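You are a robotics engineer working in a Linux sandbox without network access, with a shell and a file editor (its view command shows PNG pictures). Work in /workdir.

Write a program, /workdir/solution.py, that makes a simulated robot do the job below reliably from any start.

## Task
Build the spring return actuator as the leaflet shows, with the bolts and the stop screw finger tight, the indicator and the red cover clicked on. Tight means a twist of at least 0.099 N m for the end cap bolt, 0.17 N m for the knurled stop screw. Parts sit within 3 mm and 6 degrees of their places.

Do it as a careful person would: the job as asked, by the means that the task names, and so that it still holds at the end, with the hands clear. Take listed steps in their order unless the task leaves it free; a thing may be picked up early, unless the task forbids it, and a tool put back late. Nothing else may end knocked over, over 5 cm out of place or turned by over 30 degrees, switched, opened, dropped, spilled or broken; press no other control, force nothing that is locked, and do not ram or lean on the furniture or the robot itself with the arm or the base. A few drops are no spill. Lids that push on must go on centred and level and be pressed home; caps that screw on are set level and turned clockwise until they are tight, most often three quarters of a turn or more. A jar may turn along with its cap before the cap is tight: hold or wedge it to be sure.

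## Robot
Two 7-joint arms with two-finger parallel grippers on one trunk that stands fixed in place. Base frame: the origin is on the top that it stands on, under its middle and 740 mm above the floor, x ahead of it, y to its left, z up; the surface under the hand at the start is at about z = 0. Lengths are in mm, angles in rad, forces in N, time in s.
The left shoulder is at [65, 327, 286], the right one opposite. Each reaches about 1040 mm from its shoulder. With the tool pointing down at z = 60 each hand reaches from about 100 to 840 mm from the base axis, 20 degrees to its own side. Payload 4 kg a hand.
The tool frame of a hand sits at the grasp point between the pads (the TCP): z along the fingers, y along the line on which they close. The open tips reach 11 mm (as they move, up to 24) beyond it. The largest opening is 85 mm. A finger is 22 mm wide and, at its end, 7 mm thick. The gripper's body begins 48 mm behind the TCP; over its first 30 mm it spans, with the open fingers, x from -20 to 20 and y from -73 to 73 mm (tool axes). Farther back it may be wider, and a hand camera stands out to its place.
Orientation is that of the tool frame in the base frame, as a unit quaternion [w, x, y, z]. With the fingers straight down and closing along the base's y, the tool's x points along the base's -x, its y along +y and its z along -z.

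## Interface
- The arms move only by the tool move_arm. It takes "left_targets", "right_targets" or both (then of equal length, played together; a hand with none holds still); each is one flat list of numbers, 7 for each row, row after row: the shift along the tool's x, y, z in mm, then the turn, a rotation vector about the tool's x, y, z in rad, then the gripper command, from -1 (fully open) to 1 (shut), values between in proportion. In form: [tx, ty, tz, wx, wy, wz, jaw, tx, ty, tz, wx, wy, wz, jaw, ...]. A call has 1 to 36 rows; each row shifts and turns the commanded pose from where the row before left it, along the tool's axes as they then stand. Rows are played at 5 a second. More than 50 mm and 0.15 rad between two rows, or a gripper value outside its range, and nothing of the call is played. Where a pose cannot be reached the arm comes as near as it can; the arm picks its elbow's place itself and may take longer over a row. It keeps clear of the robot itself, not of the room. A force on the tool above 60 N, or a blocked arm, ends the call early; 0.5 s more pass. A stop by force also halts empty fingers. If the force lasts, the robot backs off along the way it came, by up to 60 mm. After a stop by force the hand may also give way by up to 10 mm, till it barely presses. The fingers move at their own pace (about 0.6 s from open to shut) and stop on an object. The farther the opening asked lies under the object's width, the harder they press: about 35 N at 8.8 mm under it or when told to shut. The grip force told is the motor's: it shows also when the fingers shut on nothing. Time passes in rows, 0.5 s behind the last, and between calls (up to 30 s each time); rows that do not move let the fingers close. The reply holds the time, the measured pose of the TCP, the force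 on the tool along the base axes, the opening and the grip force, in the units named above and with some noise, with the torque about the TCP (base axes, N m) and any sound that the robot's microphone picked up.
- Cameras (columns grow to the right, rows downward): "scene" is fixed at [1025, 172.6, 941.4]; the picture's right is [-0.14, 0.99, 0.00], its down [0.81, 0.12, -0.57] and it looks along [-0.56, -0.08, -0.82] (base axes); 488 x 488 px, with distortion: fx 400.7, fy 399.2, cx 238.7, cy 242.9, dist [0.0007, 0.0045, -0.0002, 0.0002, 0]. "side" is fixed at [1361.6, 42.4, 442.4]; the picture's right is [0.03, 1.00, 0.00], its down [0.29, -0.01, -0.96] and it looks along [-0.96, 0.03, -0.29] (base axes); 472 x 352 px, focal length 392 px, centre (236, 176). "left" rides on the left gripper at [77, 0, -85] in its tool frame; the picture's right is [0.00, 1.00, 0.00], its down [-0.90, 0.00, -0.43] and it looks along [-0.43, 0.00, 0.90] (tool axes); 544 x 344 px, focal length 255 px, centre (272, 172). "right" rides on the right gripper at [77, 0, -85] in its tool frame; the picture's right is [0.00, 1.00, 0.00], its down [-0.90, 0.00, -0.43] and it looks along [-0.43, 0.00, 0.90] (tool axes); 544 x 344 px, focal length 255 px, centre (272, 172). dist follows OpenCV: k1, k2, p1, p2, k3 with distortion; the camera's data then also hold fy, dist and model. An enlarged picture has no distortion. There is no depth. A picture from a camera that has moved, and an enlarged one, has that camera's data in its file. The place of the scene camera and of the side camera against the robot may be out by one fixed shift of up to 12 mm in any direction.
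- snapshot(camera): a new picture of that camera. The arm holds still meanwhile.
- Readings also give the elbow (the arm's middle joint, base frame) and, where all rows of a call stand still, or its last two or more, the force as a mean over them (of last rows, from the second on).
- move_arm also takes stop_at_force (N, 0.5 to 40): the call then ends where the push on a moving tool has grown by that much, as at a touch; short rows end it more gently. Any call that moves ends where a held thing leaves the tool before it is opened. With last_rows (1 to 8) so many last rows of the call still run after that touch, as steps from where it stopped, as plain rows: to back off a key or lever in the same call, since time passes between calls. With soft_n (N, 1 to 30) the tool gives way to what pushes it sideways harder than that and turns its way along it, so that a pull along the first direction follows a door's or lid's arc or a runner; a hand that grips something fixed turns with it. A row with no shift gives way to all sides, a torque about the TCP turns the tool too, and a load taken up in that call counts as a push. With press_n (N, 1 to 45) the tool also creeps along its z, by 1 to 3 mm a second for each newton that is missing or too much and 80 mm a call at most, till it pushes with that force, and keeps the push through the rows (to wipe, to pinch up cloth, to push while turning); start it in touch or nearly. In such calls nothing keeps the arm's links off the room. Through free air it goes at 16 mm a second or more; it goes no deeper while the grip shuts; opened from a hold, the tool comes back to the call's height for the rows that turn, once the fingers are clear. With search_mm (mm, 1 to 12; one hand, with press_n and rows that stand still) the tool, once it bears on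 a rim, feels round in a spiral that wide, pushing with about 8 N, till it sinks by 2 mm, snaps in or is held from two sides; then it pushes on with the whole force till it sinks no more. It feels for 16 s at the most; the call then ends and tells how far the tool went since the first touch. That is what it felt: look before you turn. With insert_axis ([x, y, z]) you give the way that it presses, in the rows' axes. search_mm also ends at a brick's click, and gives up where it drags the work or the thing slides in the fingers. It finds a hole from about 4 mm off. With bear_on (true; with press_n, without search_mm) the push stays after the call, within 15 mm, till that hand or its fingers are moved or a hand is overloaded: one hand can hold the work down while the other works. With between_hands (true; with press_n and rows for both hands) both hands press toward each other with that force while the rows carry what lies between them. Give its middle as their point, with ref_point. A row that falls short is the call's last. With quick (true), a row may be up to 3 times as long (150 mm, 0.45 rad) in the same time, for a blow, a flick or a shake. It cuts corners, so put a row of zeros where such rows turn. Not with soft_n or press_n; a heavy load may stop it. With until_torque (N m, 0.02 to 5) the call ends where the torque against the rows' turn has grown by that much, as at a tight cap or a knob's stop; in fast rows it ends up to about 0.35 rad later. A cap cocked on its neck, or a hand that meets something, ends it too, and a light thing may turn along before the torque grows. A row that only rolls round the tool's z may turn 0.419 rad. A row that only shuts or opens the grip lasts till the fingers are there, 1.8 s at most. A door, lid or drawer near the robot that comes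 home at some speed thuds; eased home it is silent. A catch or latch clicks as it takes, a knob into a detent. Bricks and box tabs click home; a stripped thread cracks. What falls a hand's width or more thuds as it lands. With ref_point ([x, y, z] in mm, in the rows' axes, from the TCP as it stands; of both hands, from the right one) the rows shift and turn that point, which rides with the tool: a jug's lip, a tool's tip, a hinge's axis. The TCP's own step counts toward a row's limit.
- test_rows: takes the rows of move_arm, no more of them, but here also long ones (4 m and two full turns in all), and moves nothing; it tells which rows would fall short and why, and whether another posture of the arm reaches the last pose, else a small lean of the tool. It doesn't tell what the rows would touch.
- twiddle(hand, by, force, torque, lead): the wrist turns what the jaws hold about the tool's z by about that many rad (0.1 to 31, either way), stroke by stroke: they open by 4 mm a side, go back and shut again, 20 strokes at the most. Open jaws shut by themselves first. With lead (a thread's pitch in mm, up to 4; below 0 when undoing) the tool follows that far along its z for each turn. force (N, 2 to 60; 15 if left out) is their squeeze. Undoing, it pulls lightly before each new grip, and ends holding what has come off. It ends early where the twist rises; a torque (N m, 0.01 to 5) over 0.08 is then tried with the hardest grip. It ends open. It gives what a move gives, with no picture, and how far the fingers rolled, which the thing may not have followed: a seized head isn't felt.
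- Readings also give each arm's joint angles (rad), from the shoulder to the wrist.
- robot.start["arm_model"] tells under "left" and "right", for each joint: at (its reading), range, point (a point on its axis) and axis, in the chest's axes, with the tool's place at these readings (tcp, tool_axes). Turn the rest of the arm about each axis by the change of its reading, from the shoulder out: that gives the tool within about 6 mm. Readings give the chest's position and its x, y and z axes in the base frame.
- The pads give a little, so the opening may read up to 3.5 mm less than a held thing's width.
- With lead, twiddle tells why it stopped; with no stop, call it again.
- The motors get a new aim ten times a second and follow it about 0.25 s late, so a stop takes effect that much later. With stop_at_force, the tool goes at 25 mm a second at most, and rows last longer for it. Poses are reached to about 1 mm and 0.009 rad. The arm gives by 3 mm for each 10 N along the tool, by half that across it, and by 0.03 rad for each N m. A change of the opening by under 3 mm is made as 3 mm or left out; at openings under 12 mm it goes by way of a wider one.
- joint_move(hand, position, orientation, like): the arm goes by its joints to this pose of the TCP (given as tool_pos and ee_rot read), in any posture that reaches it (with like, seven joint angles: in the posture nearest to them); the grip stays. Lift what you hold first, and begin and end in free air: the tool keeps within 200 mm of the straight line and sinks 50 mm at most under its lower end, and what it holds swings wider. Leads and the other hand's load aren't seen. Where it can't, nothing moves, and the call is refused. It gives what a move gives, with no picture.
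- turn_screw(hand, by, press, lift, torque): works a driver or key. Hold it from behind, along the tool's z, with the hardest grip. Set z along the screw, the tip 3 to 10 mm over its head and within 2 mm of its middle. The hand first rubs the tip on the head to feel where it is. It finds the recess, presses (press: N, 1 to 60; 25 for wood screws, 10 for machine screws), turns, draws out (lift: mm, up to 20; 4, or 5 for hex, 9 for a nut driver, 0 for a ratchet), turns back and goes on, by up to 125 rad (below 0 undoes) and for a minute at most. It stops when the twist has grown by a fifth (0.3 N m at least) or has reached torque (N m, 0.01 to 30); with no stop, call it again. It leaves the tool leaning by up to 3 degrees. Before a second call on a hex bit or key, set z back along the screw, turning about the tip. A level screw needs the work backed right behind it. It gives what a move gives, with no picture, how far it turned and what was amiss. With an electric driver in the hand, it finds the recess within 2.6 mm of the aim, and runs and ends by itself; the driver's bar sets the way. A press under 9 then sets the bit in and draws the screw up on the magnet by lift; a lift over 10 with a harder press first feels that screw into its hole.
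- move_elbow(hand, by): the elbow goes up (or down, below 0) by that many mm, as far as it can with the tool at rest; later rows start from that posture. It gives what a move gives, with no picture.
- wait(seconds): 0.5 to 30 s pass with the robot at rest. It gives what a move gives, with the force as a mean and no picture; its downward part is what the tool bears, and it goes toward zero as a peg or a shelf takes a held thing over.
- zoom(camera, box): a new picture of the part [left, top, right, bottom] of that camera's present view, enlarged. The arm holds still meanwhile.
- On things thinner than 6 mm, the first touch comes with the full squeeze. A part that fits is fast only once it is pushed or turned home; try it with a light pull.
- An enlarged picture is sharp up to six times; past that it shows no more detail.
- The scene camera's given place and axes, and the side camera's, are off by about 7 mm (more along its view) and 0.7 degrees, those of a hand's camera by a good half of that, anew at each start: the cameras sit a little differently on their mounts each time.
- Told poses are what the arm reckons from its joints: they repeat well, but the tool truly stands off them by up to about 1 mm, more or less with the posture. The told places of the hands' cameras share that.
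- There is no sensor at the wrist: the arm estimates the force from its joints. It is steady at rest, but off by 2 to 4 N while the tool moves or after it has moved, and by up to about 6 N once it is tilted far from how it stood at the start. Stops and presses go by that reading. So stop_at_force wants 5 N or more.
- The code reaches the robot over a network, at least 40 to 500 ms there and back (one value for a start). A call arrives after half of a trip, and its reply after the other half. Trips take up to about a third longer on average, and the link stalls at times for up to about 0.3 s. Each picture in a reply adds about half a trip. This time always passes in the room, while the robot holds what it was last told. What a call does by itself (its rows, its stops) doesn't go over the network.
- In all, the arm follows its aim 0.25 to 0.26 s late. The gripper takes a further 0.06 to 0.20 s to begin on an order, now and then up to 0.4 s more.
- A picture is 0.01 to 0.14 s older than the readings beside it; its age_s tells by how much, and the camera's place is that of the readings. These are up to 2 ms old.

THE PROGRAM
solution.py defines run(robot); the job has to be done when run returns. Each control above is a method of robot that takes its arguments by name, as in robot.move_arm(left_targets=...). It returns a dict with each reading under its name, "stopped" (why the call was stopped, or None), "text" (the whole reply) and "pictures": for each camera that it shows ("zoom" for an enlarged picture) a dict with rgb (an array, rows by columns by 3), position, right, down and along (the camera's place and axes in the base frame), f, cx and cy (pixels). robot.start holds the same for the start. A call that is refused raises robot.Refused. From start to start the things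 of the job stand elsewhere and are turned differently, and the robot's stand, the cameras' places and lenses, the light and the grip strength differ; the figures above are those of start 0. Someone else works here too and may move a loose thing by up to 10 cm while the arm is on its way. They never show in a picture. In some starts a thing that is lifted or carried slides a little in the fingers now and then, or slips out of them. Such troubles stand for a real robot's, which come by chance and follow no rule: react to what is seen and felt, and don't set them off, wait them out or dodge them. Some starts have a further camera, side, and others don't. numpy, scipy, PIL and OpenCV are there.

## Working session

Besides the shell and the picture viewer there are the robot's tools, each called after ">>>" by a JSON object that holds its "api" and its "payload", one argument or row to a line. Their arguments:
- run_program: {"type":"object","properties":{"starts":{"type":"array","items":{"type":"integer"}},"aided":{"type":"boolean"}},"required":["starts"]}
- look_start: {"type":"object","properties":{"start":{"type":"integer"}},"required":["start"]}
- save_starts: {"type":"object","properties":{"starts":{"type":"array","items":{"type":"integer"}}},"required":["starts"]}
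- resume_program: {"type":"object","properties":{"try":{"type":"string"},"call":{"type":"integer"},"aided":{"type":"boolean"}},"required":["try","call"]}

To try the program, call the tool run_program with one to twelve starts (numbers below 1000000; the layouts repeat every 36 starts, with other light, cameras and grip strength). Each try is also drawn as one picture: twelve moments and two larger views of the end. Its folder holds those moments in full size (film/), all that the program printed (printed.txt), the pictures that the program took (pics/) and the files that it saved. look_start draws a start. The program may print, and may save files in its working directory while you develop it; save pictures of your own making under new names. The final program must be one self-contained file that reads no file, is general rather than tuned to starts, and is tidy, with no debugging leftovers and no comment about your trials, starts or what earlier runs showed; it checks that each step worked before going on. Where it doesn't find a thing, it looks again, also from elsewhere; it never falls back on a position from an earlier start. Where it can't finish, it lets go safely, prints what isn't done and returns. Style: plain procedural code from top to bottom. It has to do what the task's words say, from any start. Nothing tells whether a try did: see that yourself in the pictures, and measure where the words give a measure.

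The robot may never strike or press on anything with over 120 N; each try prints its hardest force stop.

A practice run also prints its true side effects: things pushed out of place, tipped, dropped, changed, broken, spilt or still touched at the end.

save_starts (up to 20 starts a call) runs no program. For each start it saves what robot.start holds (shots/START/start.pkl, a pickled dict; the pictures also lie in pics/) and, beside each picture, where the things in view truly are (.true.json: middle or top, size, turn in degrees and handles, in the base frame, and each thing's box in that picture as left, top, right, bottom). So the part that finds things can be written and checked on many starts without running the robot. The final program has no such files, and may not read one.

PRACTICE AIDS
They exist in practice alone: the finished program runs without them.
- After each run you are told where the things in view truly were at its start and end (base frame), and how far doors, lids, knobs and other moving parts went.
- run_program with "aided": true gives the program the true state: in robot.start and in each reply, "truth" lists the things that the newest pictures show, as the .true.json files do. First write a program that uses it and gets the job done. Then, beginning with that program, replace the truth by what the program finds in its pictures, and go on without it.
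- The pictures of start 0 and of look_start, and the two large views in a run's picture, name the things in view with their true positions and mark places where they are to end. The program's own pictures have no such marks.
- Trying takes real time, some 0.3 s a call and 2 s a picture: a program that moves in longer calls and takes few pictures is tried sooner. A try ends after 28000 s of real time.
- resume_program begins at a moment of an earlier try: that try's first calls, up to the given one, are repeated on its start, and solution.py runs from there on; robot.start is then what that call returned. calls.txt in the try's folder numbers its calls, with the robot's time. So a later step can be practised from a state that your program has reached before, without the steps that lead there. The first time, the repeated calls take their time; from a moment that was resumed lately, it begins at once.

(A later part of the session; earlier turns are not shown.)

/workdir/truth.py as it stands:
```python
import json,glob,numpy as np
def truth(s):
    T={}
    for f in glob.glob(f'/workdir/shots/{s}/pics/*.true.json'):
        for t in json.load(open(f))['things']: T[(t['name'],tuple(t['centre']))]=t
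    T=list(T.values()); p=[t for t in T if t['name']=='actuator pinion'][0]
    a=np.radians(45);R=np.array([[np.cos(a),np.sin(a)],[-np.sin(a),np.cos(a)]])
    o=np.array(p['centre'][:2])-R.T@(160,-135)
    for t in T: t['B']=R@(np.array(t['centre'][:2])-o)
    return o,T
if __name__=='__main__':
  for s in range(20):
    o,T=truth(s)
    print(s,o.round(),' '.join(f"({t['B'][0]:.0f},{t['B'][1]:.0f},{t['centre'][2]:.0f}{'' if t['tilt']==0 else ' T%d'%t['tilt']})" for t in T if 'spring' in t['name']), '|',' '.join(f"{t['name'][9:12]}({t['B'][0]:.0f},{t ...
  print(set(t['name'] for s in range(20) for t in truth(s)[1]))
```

View /workdir/v/a.png

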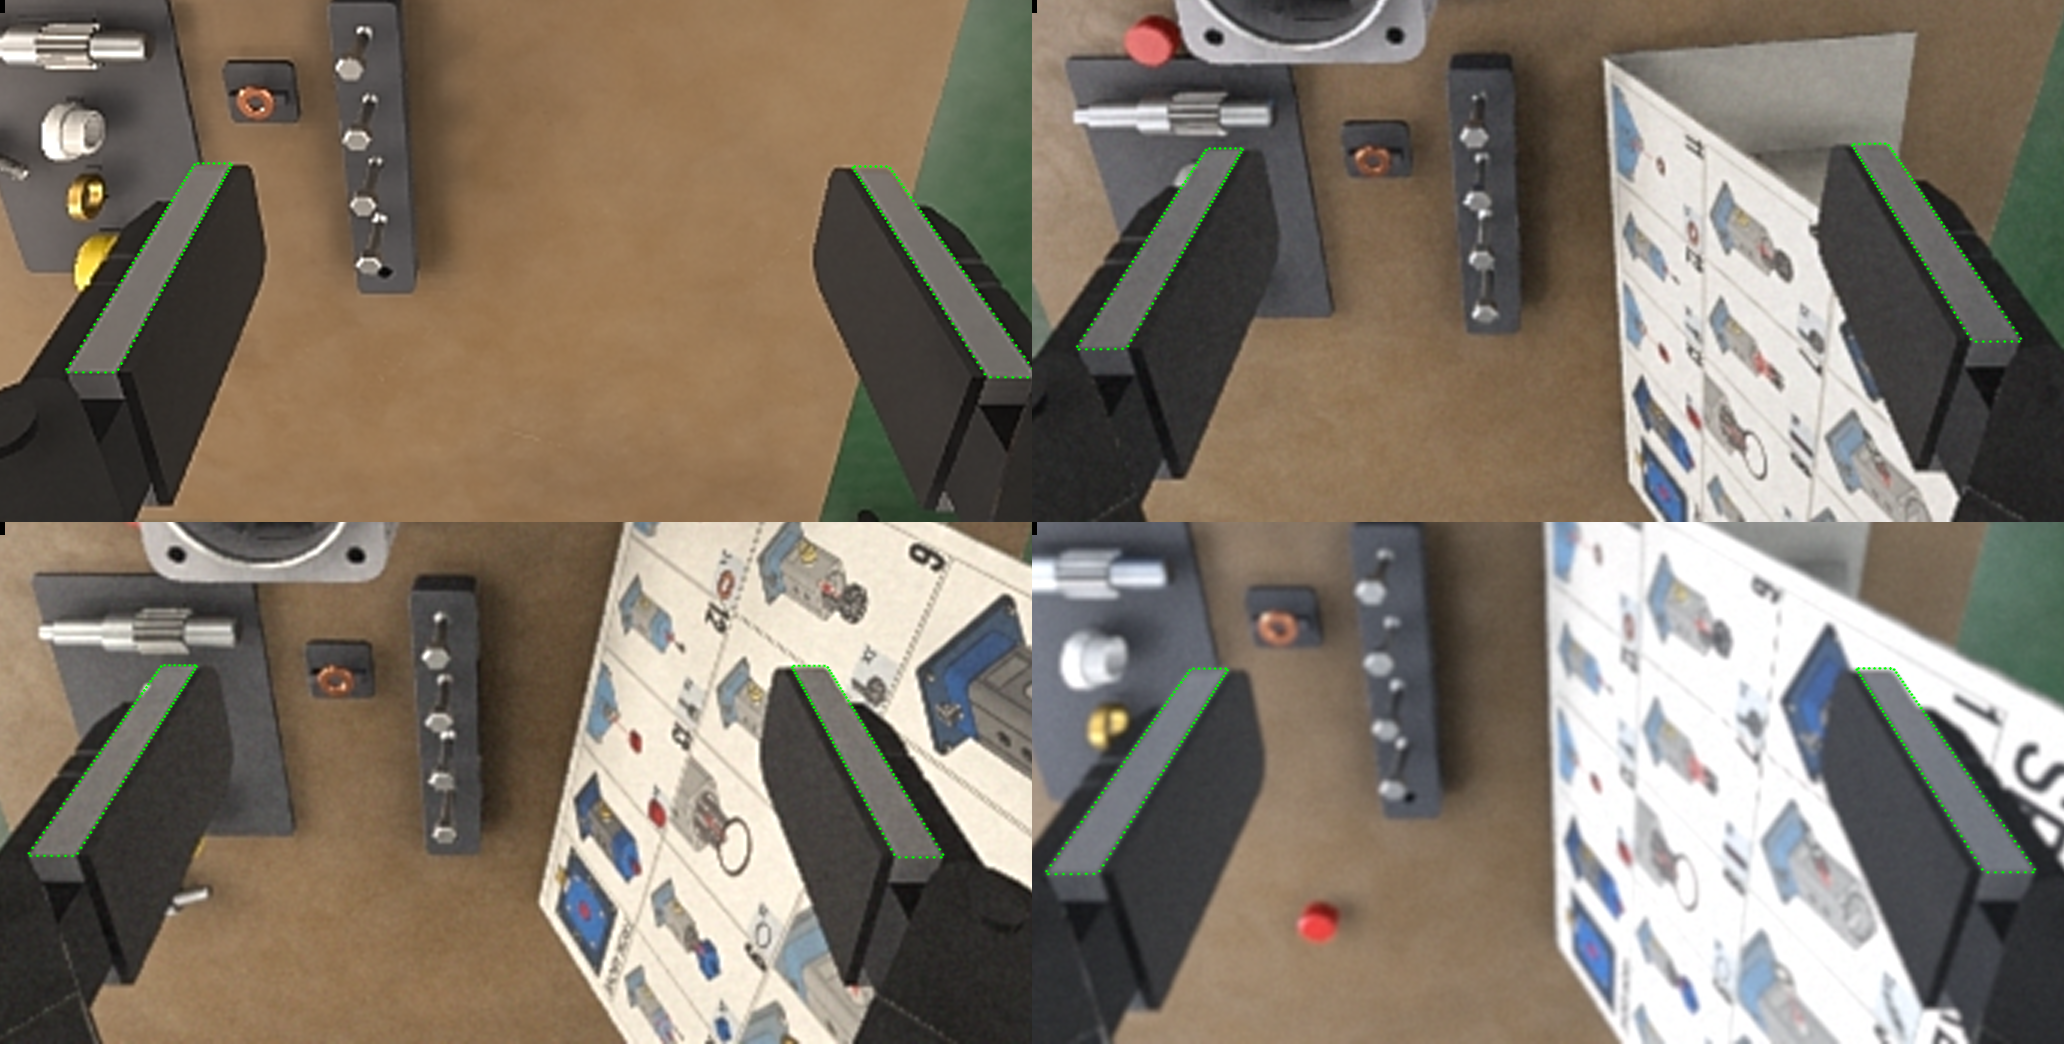

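```bash
cd /workdir && wc -l src/*.py && cat mk.sh && cat tf.py
```

```text
  212 src/10_base.py
  202 src/20_shapes.py
  223 src/30_vision.py
  155 src/40_motion.py
  202 src/50_find.py
  210 src/55_look.py
  275 src/60_grasp.py
  244 src/70_steps.py
 1723 total
#!/bin/bash
# mk.sh exp/file.py : dev build ; mk.sh : final build (note() lines dropped)
cd /workdir
if [ -z "$1" ]; then cat src/*.py | grep -v '^ *note(' > solution.py; else cat src/*.py exp/dev.py "$@" > solution.py; fi
(cat src/*.py; echo "def note(*a): pass") > sol.py
python3 -c "import ast;ast.parse(open('solution.py').read())"
from ana import *
from truth import truth
tip=tip_reach(85)
def pads(y0=43.7,y1=48.9,z0=tip-36,z1=tip-1.7):
    L=[]
    for s in(-1,1):
        c=[(11,s*y0,z0),(11,s*y1,z0),(11,s*y1,z1),(11,s*y0,z1)]
        L+=[(c[k],c[(k+1)%4]) for k in range(4)]
    return shape(lines=L,solids=[((0,0,-60),(1,1,-59))],spacing=0.7)
F=pads(); ims=[]
if __name__=='__main__':
  for d in sorted(glob.glob('runs/01[34]_*')):
    s=int(d.split('start')[1]); o,T=truth(s); L=picsof(d); P=list(runpics(d).values())
    S.clear(); S.update(things=[],bench=0.0,camera_error=np.zeros(6),body=dict(kind='body',pose=(vec(*o,0),about(EZ,45))))
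    adjust_camera(P[20:27]); adjust_camera(P[20:27]); r=[]
    for k in (0,5,10,15):
        p=P[k]; place_camera(p,S['camera_error']); p['fingers']=[]; T=toolof(L[k][0])
        q=scan(F,[moved(T,p['axes'][:,2]*dz) for dz in range(-6,7,2)],[p],p['axes'].T,4)[0][1]
        for reach in(2,1): q,sh=fit(F,q,[p],freedom(3*np.eye(3),0.5*np.eye(3)),reach)
        e=compose(inverse(T),q); r.append([*e[0],*np.degrees(rotvec(e[1])),sh])
    print(d[5:],np.mean(r,0),np.std(r,0)[:3],'body',S['body']['pose'][0]-vec(*o,0),L[0][0]['now']['left_width'])
    ims.append(draw(p,[(F,q)],3,crop=(100,170,444,344)))
  mont(ims[:4],fresh(),2,1.0)
```

```bash
cd /workdir && cat src/10_base.py src/20_shapes.py
```

```text
import collections
import functools
import itertools

import cv2
import numpy as np
from scipy import ndimage
from scipy.optimize import least_squares
from scipy.spatial.transform import Rotation

# ---------------------------------------------------------------- geometry

EX, EY, EZ = np.eye(3)
S = {}  # what the program knows: newest readings, calibration, places of things


class Trouble(Exception):
    """A step that could not be done."""


def vec(*values):
    return np.array(values, float)


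def unit(v):
    return np.asarray(v, float) / np.linalg.norm(v)


def turn(rotvec):
    return cv2.Rodrigues(np.asarray(rotvec, float))[0]


def rotvec(R):
    return Rotation.from_matrix(R).as_rotvec()


def about(axis, degrees):
    return turn(axis * np.radians(degrees))


def heading(degrees):
    return about(EZ, degrees) @ EX


def azimuth(v):
    return np.degrees(np.arctan2(v[1], v[0]))


def angle_between(a, b):
    return np.degrees(np.arccos(np.clip(unit(a) @ unit(b), -1, 1)))


def wrap(angle, period=360.0):
    return (angle + period / 2) % period - period / 2


def frame(z, x):
    """Axes with the given z, and x as near the given one as can be."""
    z = unit(z)
    x = unit(x - z * (x @ z))
    return np.column_stack([x, np.cross(z, x), z])


def compose(a, b):
    return a[0] + a[1] @ b[0], a[1] @ b[1]


def inverse(a):
    return -a[1].T @ a[0], a[1].T


def moved(pose, shift):
    return pose[0] + shift, pose[1]


def tool_down(az, lean=0.0):
    """Fingers down, the camera's side towards az; a lean points the fingers away from that side."""
    return frame(-EZ, heading(az)) @ about(EY, -lean)


# ---------------------------------------------------------------- the arms

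HAND = "left"  # the hand that does the work; the other one is parked out of its way
SHOULDER = {"left": vec(60, 330, 285.6), "right": vec(60, -330, 285.6)}
JOINT_SIGNS = {"left": vec(-1, 1, 1, 1, 1, 1, 1), "right": vec(1, 1, -1, 1, -1, 1, -1)}
JOINT_LIMITS = vec(3.054, 2.199, 3.054, 2.53, 3.054, 2.042, 3.054)
UPPER_ARM, FOREARM, HAND_LENGTH = 420.8, 314.4, 309.5
CAMERA_PLACE, CAMERA_AXIS = vec(77, 0, -84), unit([-0.431, 0, 0.902])


def arm_points(hand, joints):
    """Elbow, wrist and tool pose at these joint angles."""
    R, reached = np.eye(3), [SHOULDER[hand]]
    for k, angle in enumerate(JOINT_SIGNS[hand] * joints):
        R = R @ turn((EY if k % 2 else EZ) * angle)
        if k % 2:
            reached.append(reached[-1] + R[:, 2] * (UPPER_ARM, FOREARM, HAND_LENGTH)[k // 2])
    return reached[1], reached[2], (reached[3], R @ about(EZ, 180))


def postures(hand, pose, swivels=(0, -15, 15, -30, 30, -45, 45, -60, 60)):
    """Elbow-up postures that reach a pose, as (cost, joint angles), best first."""
    span = pose[0] - pose[1][:, 2] * HAND_LENGTH - SHOULDER[hand]
    d = np.linalg.norm(span)
    if not 270 < d < UPPER_ARM + FOREARM - 8:
        return []
    along = (UPPER_ARM ** 2 - FOREARM ** 2 + d * d) / (2 * d)
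    out = np.sqrt(UPPER_ARM ** 2 - along ** 2)
    up = frame(span, EZ)[:, 0]
    found = []
    for swivel in swivels:
        upper = span / d * along + about(span / d, swivel) @ up * out
        lean = np.arccos(upper[2] / UPPER_ARM)
        first = np.arctan2(upper[1], upper[0])
        if upper[:2] @ span[:2] < 0:
            first, lean = wrap(first + np.pi, 2 * np.pi), -lean
        links = SHOULDER[hand] + np.concatenate([np.linspace(0, upper, 9), np.linspace(upper, span, 9)])
        to_trunk = np.hypot(links[:, 0], links[:, 1]).min()
        if to_trunk < 95:
            continue
        R = turn(EZ * first) @ turn(EY * lean)
        fore = R.T @ (span - upper)
        third, fourth = np.arctan2(fore[1], fore[0]), np.arccos(fore[2] / FOREARM)
        W = (R @ turn(EZ * third) @ turn(EY * fourth)).T @ pose[1] @ about(EZ, 180)
        for flip in (1, -1):
            joints = JOINT_SIGNS[hand] * vec(
                first, lean, third, fourth, np.arctan2(flip * W[1, 2], flip * W[0, 2]),
                flip * np.arccos(np.clip(W[2, 2], -1, 1)), np.arctan2(flip * W[2, 1], -flip * W[2, 0]))
            room = JOINT_LIMITS - np.abs(joints)
            if room.min() > 0.06:
                cost = (swivel / 40) ** 2 + np.sum(np.maximum(0, 0.4 - room) ** 2) * 20 + max(0, 135 - to_trunk) / 12
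                cost += 8 * max(0, 0.45 - abs(joints[5])) + 8 * max(0, 0.55 - fourth)
                cost += 0.3 * joints[4] ** 2 + 0.12 * joints[6] ** 2
                found.append((cost, joints))
    return sorted(found, key=lambda entry: entry[0])


def reach_cost(hand, pose):
    found = postures(hand, pose)
    return found[0][0] if found else np.inf


def call(name, **arguments):
    reply = getattr(S["robot"], name)(**arguments)
    S["now"].update({key: value for key, value in reply.items() if key != "pictures"})
    S["heard"] += " ".join(row for row in reply["text"].splitlines() if row.startswith("heard"))
    return reply


def tool(hand):
    w, x, y, z = S["now"][hand + "_ee_rot"]
    return vec(*S["now"][hand + "_tool_pos"]), Rotation.from_quat([x, y, z, w]).as_matrix()


def opening(hand):
    return S["now"][hand + "_width"]


def force(hand):
    return vec(*S["now"][hand + "_ft_force"])


def joint_angles(hand):
    return vec(*S["now"][hand + "_joint angles"])


def tip_reach(width):
    """How far the finger tips stand beyond the TCP at an opening."""
    return np.sqrt(57.5 ** 2 - (width / 2 - 5.5) ** 2) - 33.0


def rows_between(start, end, step=45.0, twist=0.14):
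    spin = rotvec(start[1].T @ end[1])
    n = int(max(1, np.ceil(np.linalg.norm(end[0] - start[0]) / step), np.ceil(np.linalg.norm(spin) / twist)))
    return [[*((start[1] @ turn(spin * k / n)).T @ (end[0] - start[0]) / n), *(spin / n)] for k in range(n)]


def play(hand, rows, **options):
    """Plays rows, and keeps track of the commanded pose."""
    for first in range(0, len(rows), 36):
        some = rows[first:first + 36]
        flat = [float(value) for row in some for value in (*row, S["jaw"][hand])]
        reply = call("move_arm", **{hand + "_targets": flat}, **options)
        for row in some:
            S["aim"][hand] = compose(S["aim"][hand], (vec(*row[:3]), turn(row[3:])))
        if reply["stopped"] or "press_n" in options or "soft_n" in options:
            S["aim"][hand] = tool(hand)
        if reply["stopped"]:
            break
    return reply


def line(hand, *poses, step=45.0, **options):
    """Moves the tool in straight lines through the poses."""
    rows, here = [], S["aim"][hand]
    for pose in poses:
        rows += rows_between(here, pose, step)
        here = pose
    return play(hand, rows, **options)


def set_jaws(hand, width):
    """Drives the fingers to an opening; at 0 they grip with their whole force."""
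    S["jaw"][hand] = float(np.clip(1 - 2 * width / 85, -1, 1))
    return play(hand, [[0] * 6])


def by_joints(hand, pose, joints):
    x, y, z, w = Rotation.from_matrix(pose[1]).as_quat().tolist()
    reply = call("joint_move", hand=hand, position=pose[0].tolist(), orientation=[w, x, y, z], like=joints.tolist())
    S["aim"][hand] = tool(hand) if reply["stopped"] else pose
    return reply

# ---------------------------------------------------------------- shapes

def shape(steps=(), holes=(), boxes=(), rings=(), lines=(), solids=(), tube=None, core=(), halo=(), bevel=1.2,
          spacing=1.5):
    """A thing's solids and edges, in its own frame.

    Steps are cylinders (z0, z1, r) on the z axis, holes (x, y, z, r, +1 or -1 as they open up or down), boxes
    (low corner, high corner, corner radius), rings (z, r), and a tube is (r, thickness). Solids are further boxes
    that show no edges. Core points lie inside the thing's coloured bulk, halo points where its colour has ended.
    """
    circles, lines = [(0, 0, z, r) for z, r in rings], list(lines)
    for z0, z1, r in steps:
        for z, inward in ((z0, 1), (z1, -1)):
            wider = max((other[2] for other in steps if z in other[:2] and other[2] != r), default=0)
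            if wider > r + 1:
                circles.append((0, 0, z, r))
            else:
                circles += [(0, 0, z + inward * bevel, r), (0, 0, z, r - bevel)]
    for x, y, z, r, facing in holes:
        circles += [(x, y, z, r + bevel * 0.85), (x, y, z - facing * bevel * 0.85, r)]
    for (x0, y0, z0), (x1, y1, z1), corner in boxes:
        for z in (z0, z1) if z1 - z0 > 12 else (z1,):
            lines += [((x0 + corner, y, z), (x1 - corner, y, z)) for y in (y0, y1)]
            lines += [((x, y0 + corner, z), (x, y1 - corner, z)) for x in (x0, x1)]
        if corner == 0:
            lines += [((x, y, z0), (x, y, z1)) for x in (x0, x1) for y in (y0, y1)]
    points, tangents = [np.zeros((0, 3))], [np.zeros((0, 3))]
    for x, y, z, r in circles:
        a = np.linspace(0, 2 * np.pi, max(20, int(2 * np.pi * r / spacing)), endpoint=False)
        points.append(np.column_stack([x + r * np.cos(a), y + r * np.sin(a), np.full_like(a, z)]))
        tangents.append(np.column_stack([-np.sin(a), np.cos(a), 0 * a]))
    for a, b in lines:
        a, b = vec(*a), vec(*b)
        n = max(2, int(np.linalg.norm(b - a) / spacing))
        points.append(a + np.outer((np.arange(n) + 0.5) / n, b - a))
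        tangents.append(np.tile(unit(b - a), (n, 1)))
    form = {"points": np.concatenate(points), "tangents": np.concatenate(tangents), "steps": list(steps),
            "holes": list(holes), "boxes": [(vec(*box[0]), vec(*box[1])) for box in (*boxes, *solids)],
            "tube": tube, "core": vec(*core), "halo": vec(*halo).reshape(-1, 3), "bevel": bevel, "spacing": spacing}
    form["skin"] = np.concatenate([form["points"], circle(tube[0], 90) if tube else np.zeros((0, 3))])
    form["hulls"] = [np.concatenate([circle(r, 16, z0), circle(r, 16, z1)]) for z0, z1, r in steps]
    form["hulls"] += [np.array(list(itertools.product(*zip(lo, hi)))) for lo, hi in form["boxes"]]
    form["corners"] = np.concatenate(form["hulls"] or [form["skin"] - tube[1] / 2 * EZ])
    form["size"] = np.linalg.norm(form["corners"], axis=1).max() + 3
    form["middle"] = (form["corners"].min(0) + form["corners"].max(0)) / 2
    form["radius"] = np.linalg.norm(form["corners"] - form["middle"], axis=1).max()
    return form


def circle(r, n, z=0.0, first=0.0):
    return np.array([r * heading(first + 360 * k / n) + z * EZ for k in range(n)])


def box_distance(over):
    """Distance from a box, given by how much a point overshoots it along each axis."""
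    return np.linalg.norm(np.maximum(over, 0), axis=-1) + np.minimum(over.max(-1), 0)


def distance(form, pose, X):
    """How far points lie from the solids of a thing (below 0 inside them)."""
    P = (X - pose[0]) @ pose[1]
    out = np.hypot(P[..., 0], P[..., 1])
    gaps = [box_distance(np.stack([out - r, np.abs(P[..., 2] - (z0 + z1) / 2) - (z1 - z0) / 2], -1))
            for z0, z1, r in form["steps"]]
    gaps += [box_distance(np.abs(P - (lo + hi) / 2) - (hi - lo) / 2) for lo, hi in form["boxes"]]
    if form["tube"]:
        gaps.append(np.hypot(out - form["tube"][0], P[..., 2]) - form["tube"][1] / 2)
    return np.min(gaps, axis=0)


def hidden(form, pose, X, eye):
    """Which of the points X the solids of a thing hide from the eye."""
    slack = 0.2 + 0.5 * form["bevel"]
    P = (X - pose[0]) @ pose[1]
    D = (eye - pose[0]) @ pose[1] - P
    D[np.abs(D) < 1e-9] = 1e-9
    hit = np.zeros(len(X), bool)
    a, b, c = (D[:, :2] ** 2).sum(1), (P[:, :2] * D[:, :2]).sum(1), (P[:, :2] ** 2).sum(1)
    for z0, z1, r in form["steps"]:
        low, high = (z0 + 0.1 - P[:, 2]) / D[:, 2], (z1 - 0.1 - P[:, 2]) / D[:, 2]
        square = b * b - a * (c - (r - 0.1) ** 2)
        root = np.sqrt(np.maximum(square, 0))
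        enter = np.maximum((-b - root) / a, np.minimum(low, high))
        leave = np.minimum((-b + root) / a, np.maximum(low, high))
        hit |= (square > 0) & ((np.minimum(leave, 1) - np.maximum(enter, 0)) * np.sqrt(a + D[:, 2] ** 2) > 2 * slack)
    for lo, hi in form["boxes"]:
        low, high = (lo + 0.1 - P) / D, (hi - 0.1 - P) / D
        enter, leave = np.minimum(low, high).max(1), np.maximum(low, high).min(1)
        hit |= (np.minimum(leave, 1) - np.maximum(enter, 0)) * np.linalg.norm(D, axis=1) > 2 * slack
    return hit


def slab(length, width, height, corner=5):
    return (-length / 2, -width / 2, 0), (length / 2, width / 2, height), corner


def holder(length, width, height, walls=(), rails=()):
    """A dark plate that parts are laid out on."""
    rim = np.array([(x, y, 0) for x in (-1, -0.5, 0, 0.5, 1) for y in (-1, 0, 1) if 1 in (abs(x), abs(y))])
    inner, outer = (rim * (length / 2 + more, width / 2 + more, 0) + height * EZ for more in (-5, 6))
    return shape(boxes=[slab(length, width, height, 4), *walls], solids=rails, core=[*inner, height * EZ],
                 halo=outer, bevel=0.3, spacing=4.0)


def shaft(*heights):
    return [(0, 0, z) for z in heights]


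# Each part's z points back out of the assembly. The body's x points at the upper rack, its -y out of the side hole.
BOLT_PLACES = circle(36 * np.sqrt(2), 4, first=45)
POCKETS = circle(25, 6)
HEXAGON = circle(7.5, 6, first=30)
BODY_TOP, SHAFT_HEIGHT = 150.0, 100.0
FORMS = {
    "body": shape(boxes=[((-48, -48, 138), (48, 48, 150), 12)], solids=[((-48, -48, 0), (48, 48, 150))],
                  rings=[(154.8, 37.5), (155.1, 39.8)], holes=[(x, y, 150, 4.05, 1) for x, y, _ in BOLT_PLACES],
                  core=[*circle(44, 8, 150), *circle(47, 4, 150, 22), *circle(47, 4, 150, 68), *circle(58, 4, 150, 45)],
                  halo=[*circle(20, 8, 150), *circle(56, 4, 150)], bevel=0.05),
    "foot": shape(solids=[((-82, -67, 0), (82, 67, 10)), ((-72, -11, 0), (72, 11, 50))]
                  + [((x - 8, y - 8, 0), (x + 8, y + 8, 18)) for x in (-72, 72) for y in (-55, 55)]),
    "unseen": shape(solids=[((-200, -600, 0), (1000, 900, 270))]),
    "leaflet": shape(boxes=[((-210, -150, -4), (210, 150, 0), 0)], solids=[((-218, -150, -200), (218, 150, -4))],
                     spacing=6.0, bevel=0.3,
                     core=[(x, y, 0) for x in range(-200, 201, 80) for y in (-140, -50, 50, 140)],
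                     halo=[(x, -165, 0) for x in range(-200, 201, 80)]
                     + [(x, y, 0) for x in (-225, 225) for y in (-120, -40, 40, 120)]),
    "tray": holder(224, 140, 6),
    "rack": holder(224, 40, 21),
    "spring plate": holder(132, 90, 10),
    "seal plate": holder(104, 104, 4, rails=[((x - 3, -48, 0), (x + 3, 48, 15)) for x in (-20, 20)]
                         + [((-48, y - 3, 0), (48, y + 3, 15)) for y in (-20, 20)]),
    "piston holder": holder(84, 92, 6, [((-30, y - 6, 0), (30, y + 6, 60), 0) for y in (-24, 24)]),
    "washer stand": holder(44, 44, 4, [((-4, -17, 0), (4, 17, 14), 0)]),
    "side hole": shape(solids=[((-1, -1, -9), (1, 1, -8))], holes=[(0, 0, 0, 13.3, 1)], bevel=1.0),
    "pinion": shape([(-61, -31, 8.8), (-31, -1, 13), (-1, 18, 12.85), (18, 51, 8.8), (51, 61, 5.7)],
                    core=shaft(-55, -45, -35, 5, 12, 25, 35, 45)),
    "bush": shape([(-11, 0.5, 12.9), (0.5, 11, 16.7)], [(0, 0, 11, 9.1, 1), (0, 0, -11, 9.1, -1)],
                  core=[*circle(13, 6, 6), *circle(11, 6, -5)]),
    "collar": shape([(-4, 4, 14.7)], [(0, 0, 4, 9.1, 1), (0, 0, -4, 9.1, -1)], core=circle(12, 10)),
    "indicator": shape([(-8, 8, 18.7)], [(0, 0, -8, 6, -1)], core=circle(14, 10),
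                       lines=[((-17, y, 8.2), (17, y, 8.2)) for y in (-2.75, 2.75)]),
    "piston": shape([(-16, 0, 37.1), (0, 16, 8)], [(x, y, 0, 8.5, 1) for x, y, _ in POCKETS],
                    [((16.6, -12.7, -66), (27, 12.7, -16), 0)], [(-8, 37.1), (-12, 37.1)], bevel=1.0, spacing=2.0,
                    core=[*circle(30, 6, -2, 30), *circle(14, 3, -2), (0, 0, 12), (22, 0, -35), (22, 0, -55)]),
    "spring": shape([(-19, 19, 7.8)], rings=[(-15.5, 7.8), (15.5, 7.8)], core=[*shaft(-14, -9, -4, 1, 6), *circle(6, 4, -13)],
                    bevel=0.8),
    "seal": shape(tube=(42.6, 4.6), core=circle(42.6, 24), spacing=2.5),
    "end cap": shape([(36, 52, 14.8)], [(0, 0, 52, 11.2, 1), (0, 0, 50.5, 4.8, 1)]
                     + [(x, y, 36, 4.2, 1) for x, y, _ in BOLT_PLACES], [slab(96, 96, 36, 12)],
                     core=[*circle(25, 4, 34), *circle(43, 4, 34), *circle(48, 4, 34, 28), *circle(48, 4, 34, 62)],
                     spacing=2.0),
    "bolt": shape([(-50, 0, 3.6)], solids=[((-6.4, -3.7, 0), (6.4, 3.7, 10)), ((-3, -5.6, 0), (3, 5.6, 10))],
                  lines=[(a + z * EZ, b + z * EZ) for a, b in zip(HEXAGON, np.roll(HEXAGON, 1, 0)) for z in (0, 10)]
                  + [(a, a + 10 * EZ) for a in HEXAGON], core=[*circle(3, 4, 8), (0, 0, 3)], bevel=0.5, spacing=1.2),
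    "washer": shape([(-1.5, 1.5, 10.8)], [(0, 0, 1.5, 5.4, 1), (0, 0, -1.5, 5.4, -1)], core=circle(8, 10), bevel=0.3),
    "stop screw": shape([(-29, 0, 4.7), (0, 12.6, 10.8)], core=[*shaft(-24, -16, -8), *circle(6, 5, 6)], bevel=0.8),
    "cover": shape([(0, 17, 13.9)], core=[*circle(8, 6, 10), (0, 0, 10)], bevel=1.5),
}
RACK_MARKS = vec(*[(x, y, z) for x, y in ((27, -7), (27, 7), (22, -12.7), (22, 12.7), (16.6, 0)) for z in range(-60, -20, 8)])
BAR_MARKS = vec(*[(x, y, 8) for x in (-15, -12, -9, 9, 12, 15) for y in (-1.5, 0, 1.5)])

# Colours as (red over green, blue over green, tolerance, least and most brightness): logarithms, with the bench's
# own colour taken as BENCH_COLOUR.
BENCH_COLOUR = vec(150, 120, 90)
COLOURS = {"dark": (0.05, -0.04, 0.14, -9, 0.05), "metal": (0.05, -0.06, 0.14, -0.05, 9),
           "white": (0.05, -0.1, 0.16, 0.3, 9), "brass": (0.24, -0.76, 0.2, -9, 9), "yellow": (0.08, -0.93, 0.3, 0.15, 9),
           "copper": (0.48, -0.4, 0.13, -9, 9), "orange": (0.66, -0.26, 0.2, -9, 9), "red": (0.95, -0.07, 0.3, -9, 9),
           "blue": (-0.6, 0.36, 0.25, -0.15, 9)}


def tilted(tilt, spin=0.0):
    """The upward direction, in a thing's own frame, when its axis leans by so much."""
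    return about(EZ, spin) @ about(EY, tilt) @ EZ


# For each kind: how many there are, its colour, and the turn about its axis after which it looks the same.
# Then the ways it can rest: which way is up, and how high its lowest point may be.
LOW = (0, 6)
KINDS = {
    "body": (1, "metal", 90, [(EZ, (0,))]),
    "leaflet": (1, "white", 360, [(tilted(58, 90), (-104,))]),
    "end cap": (1, "blue", 90, [(EZ, (0, 12)), (EX, (0,))]),
    "piston": (1, "metal", 360, [(tilted(45), LOW), (tilted(66, 90), (0,)), (tilted(66, -90), (0,)), (EZ, (7,)),
                                 (tilted(79, 180), (0,))]),
    "tray": (1, "dark", 180, [(EZ, (0,))]),
    "rack": (1, "dark", 180, [(EZ, (0,))]),
    "spring plate": (1, "dark", 180, [(EZ, (0,))]),
    "seal plate": (1, "dark", 90, [(EZ, (0,))]),
    "piston holder": (1, "dark", 180, [(EZ, (0,))]),
    "washer stand": (1, "dark", 180, [(EZ, (0,))]),
    "pinion": (1, "metal", 0, [(EX, LOW)]),
    "indicator": (1, "yellow", 180, [(EY, LOW), (EZ, LOW), (-EZ, LOW)]),
    "bush": (1, "white", 0, [(EX, LOW), (EZ, LOW), (-EZ, LOW)]),
    "collar": (1, "brass", 0, [(EX, LOW), (EZ, LOW)]),
    "seal": (1, "orange", 0, [(EZ, (15, 6, 0))]),
    "cover": (1, "red", 0, [(EZ, LOW)]),
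    "spring": (6, "red", 0, [(EZ, LOW), (EX, LOW)]),
    "washer": (1, "copper", 0, [(EZ, (14, 6, 0))]),
    "bolt": (4, "metal", 60, [(EZ, (4,)), (tilted(87), LOW)]),
    "stop screw": (1, "metal", 0, [(EX, LOW), (-EZ, LOW)]),
}
```

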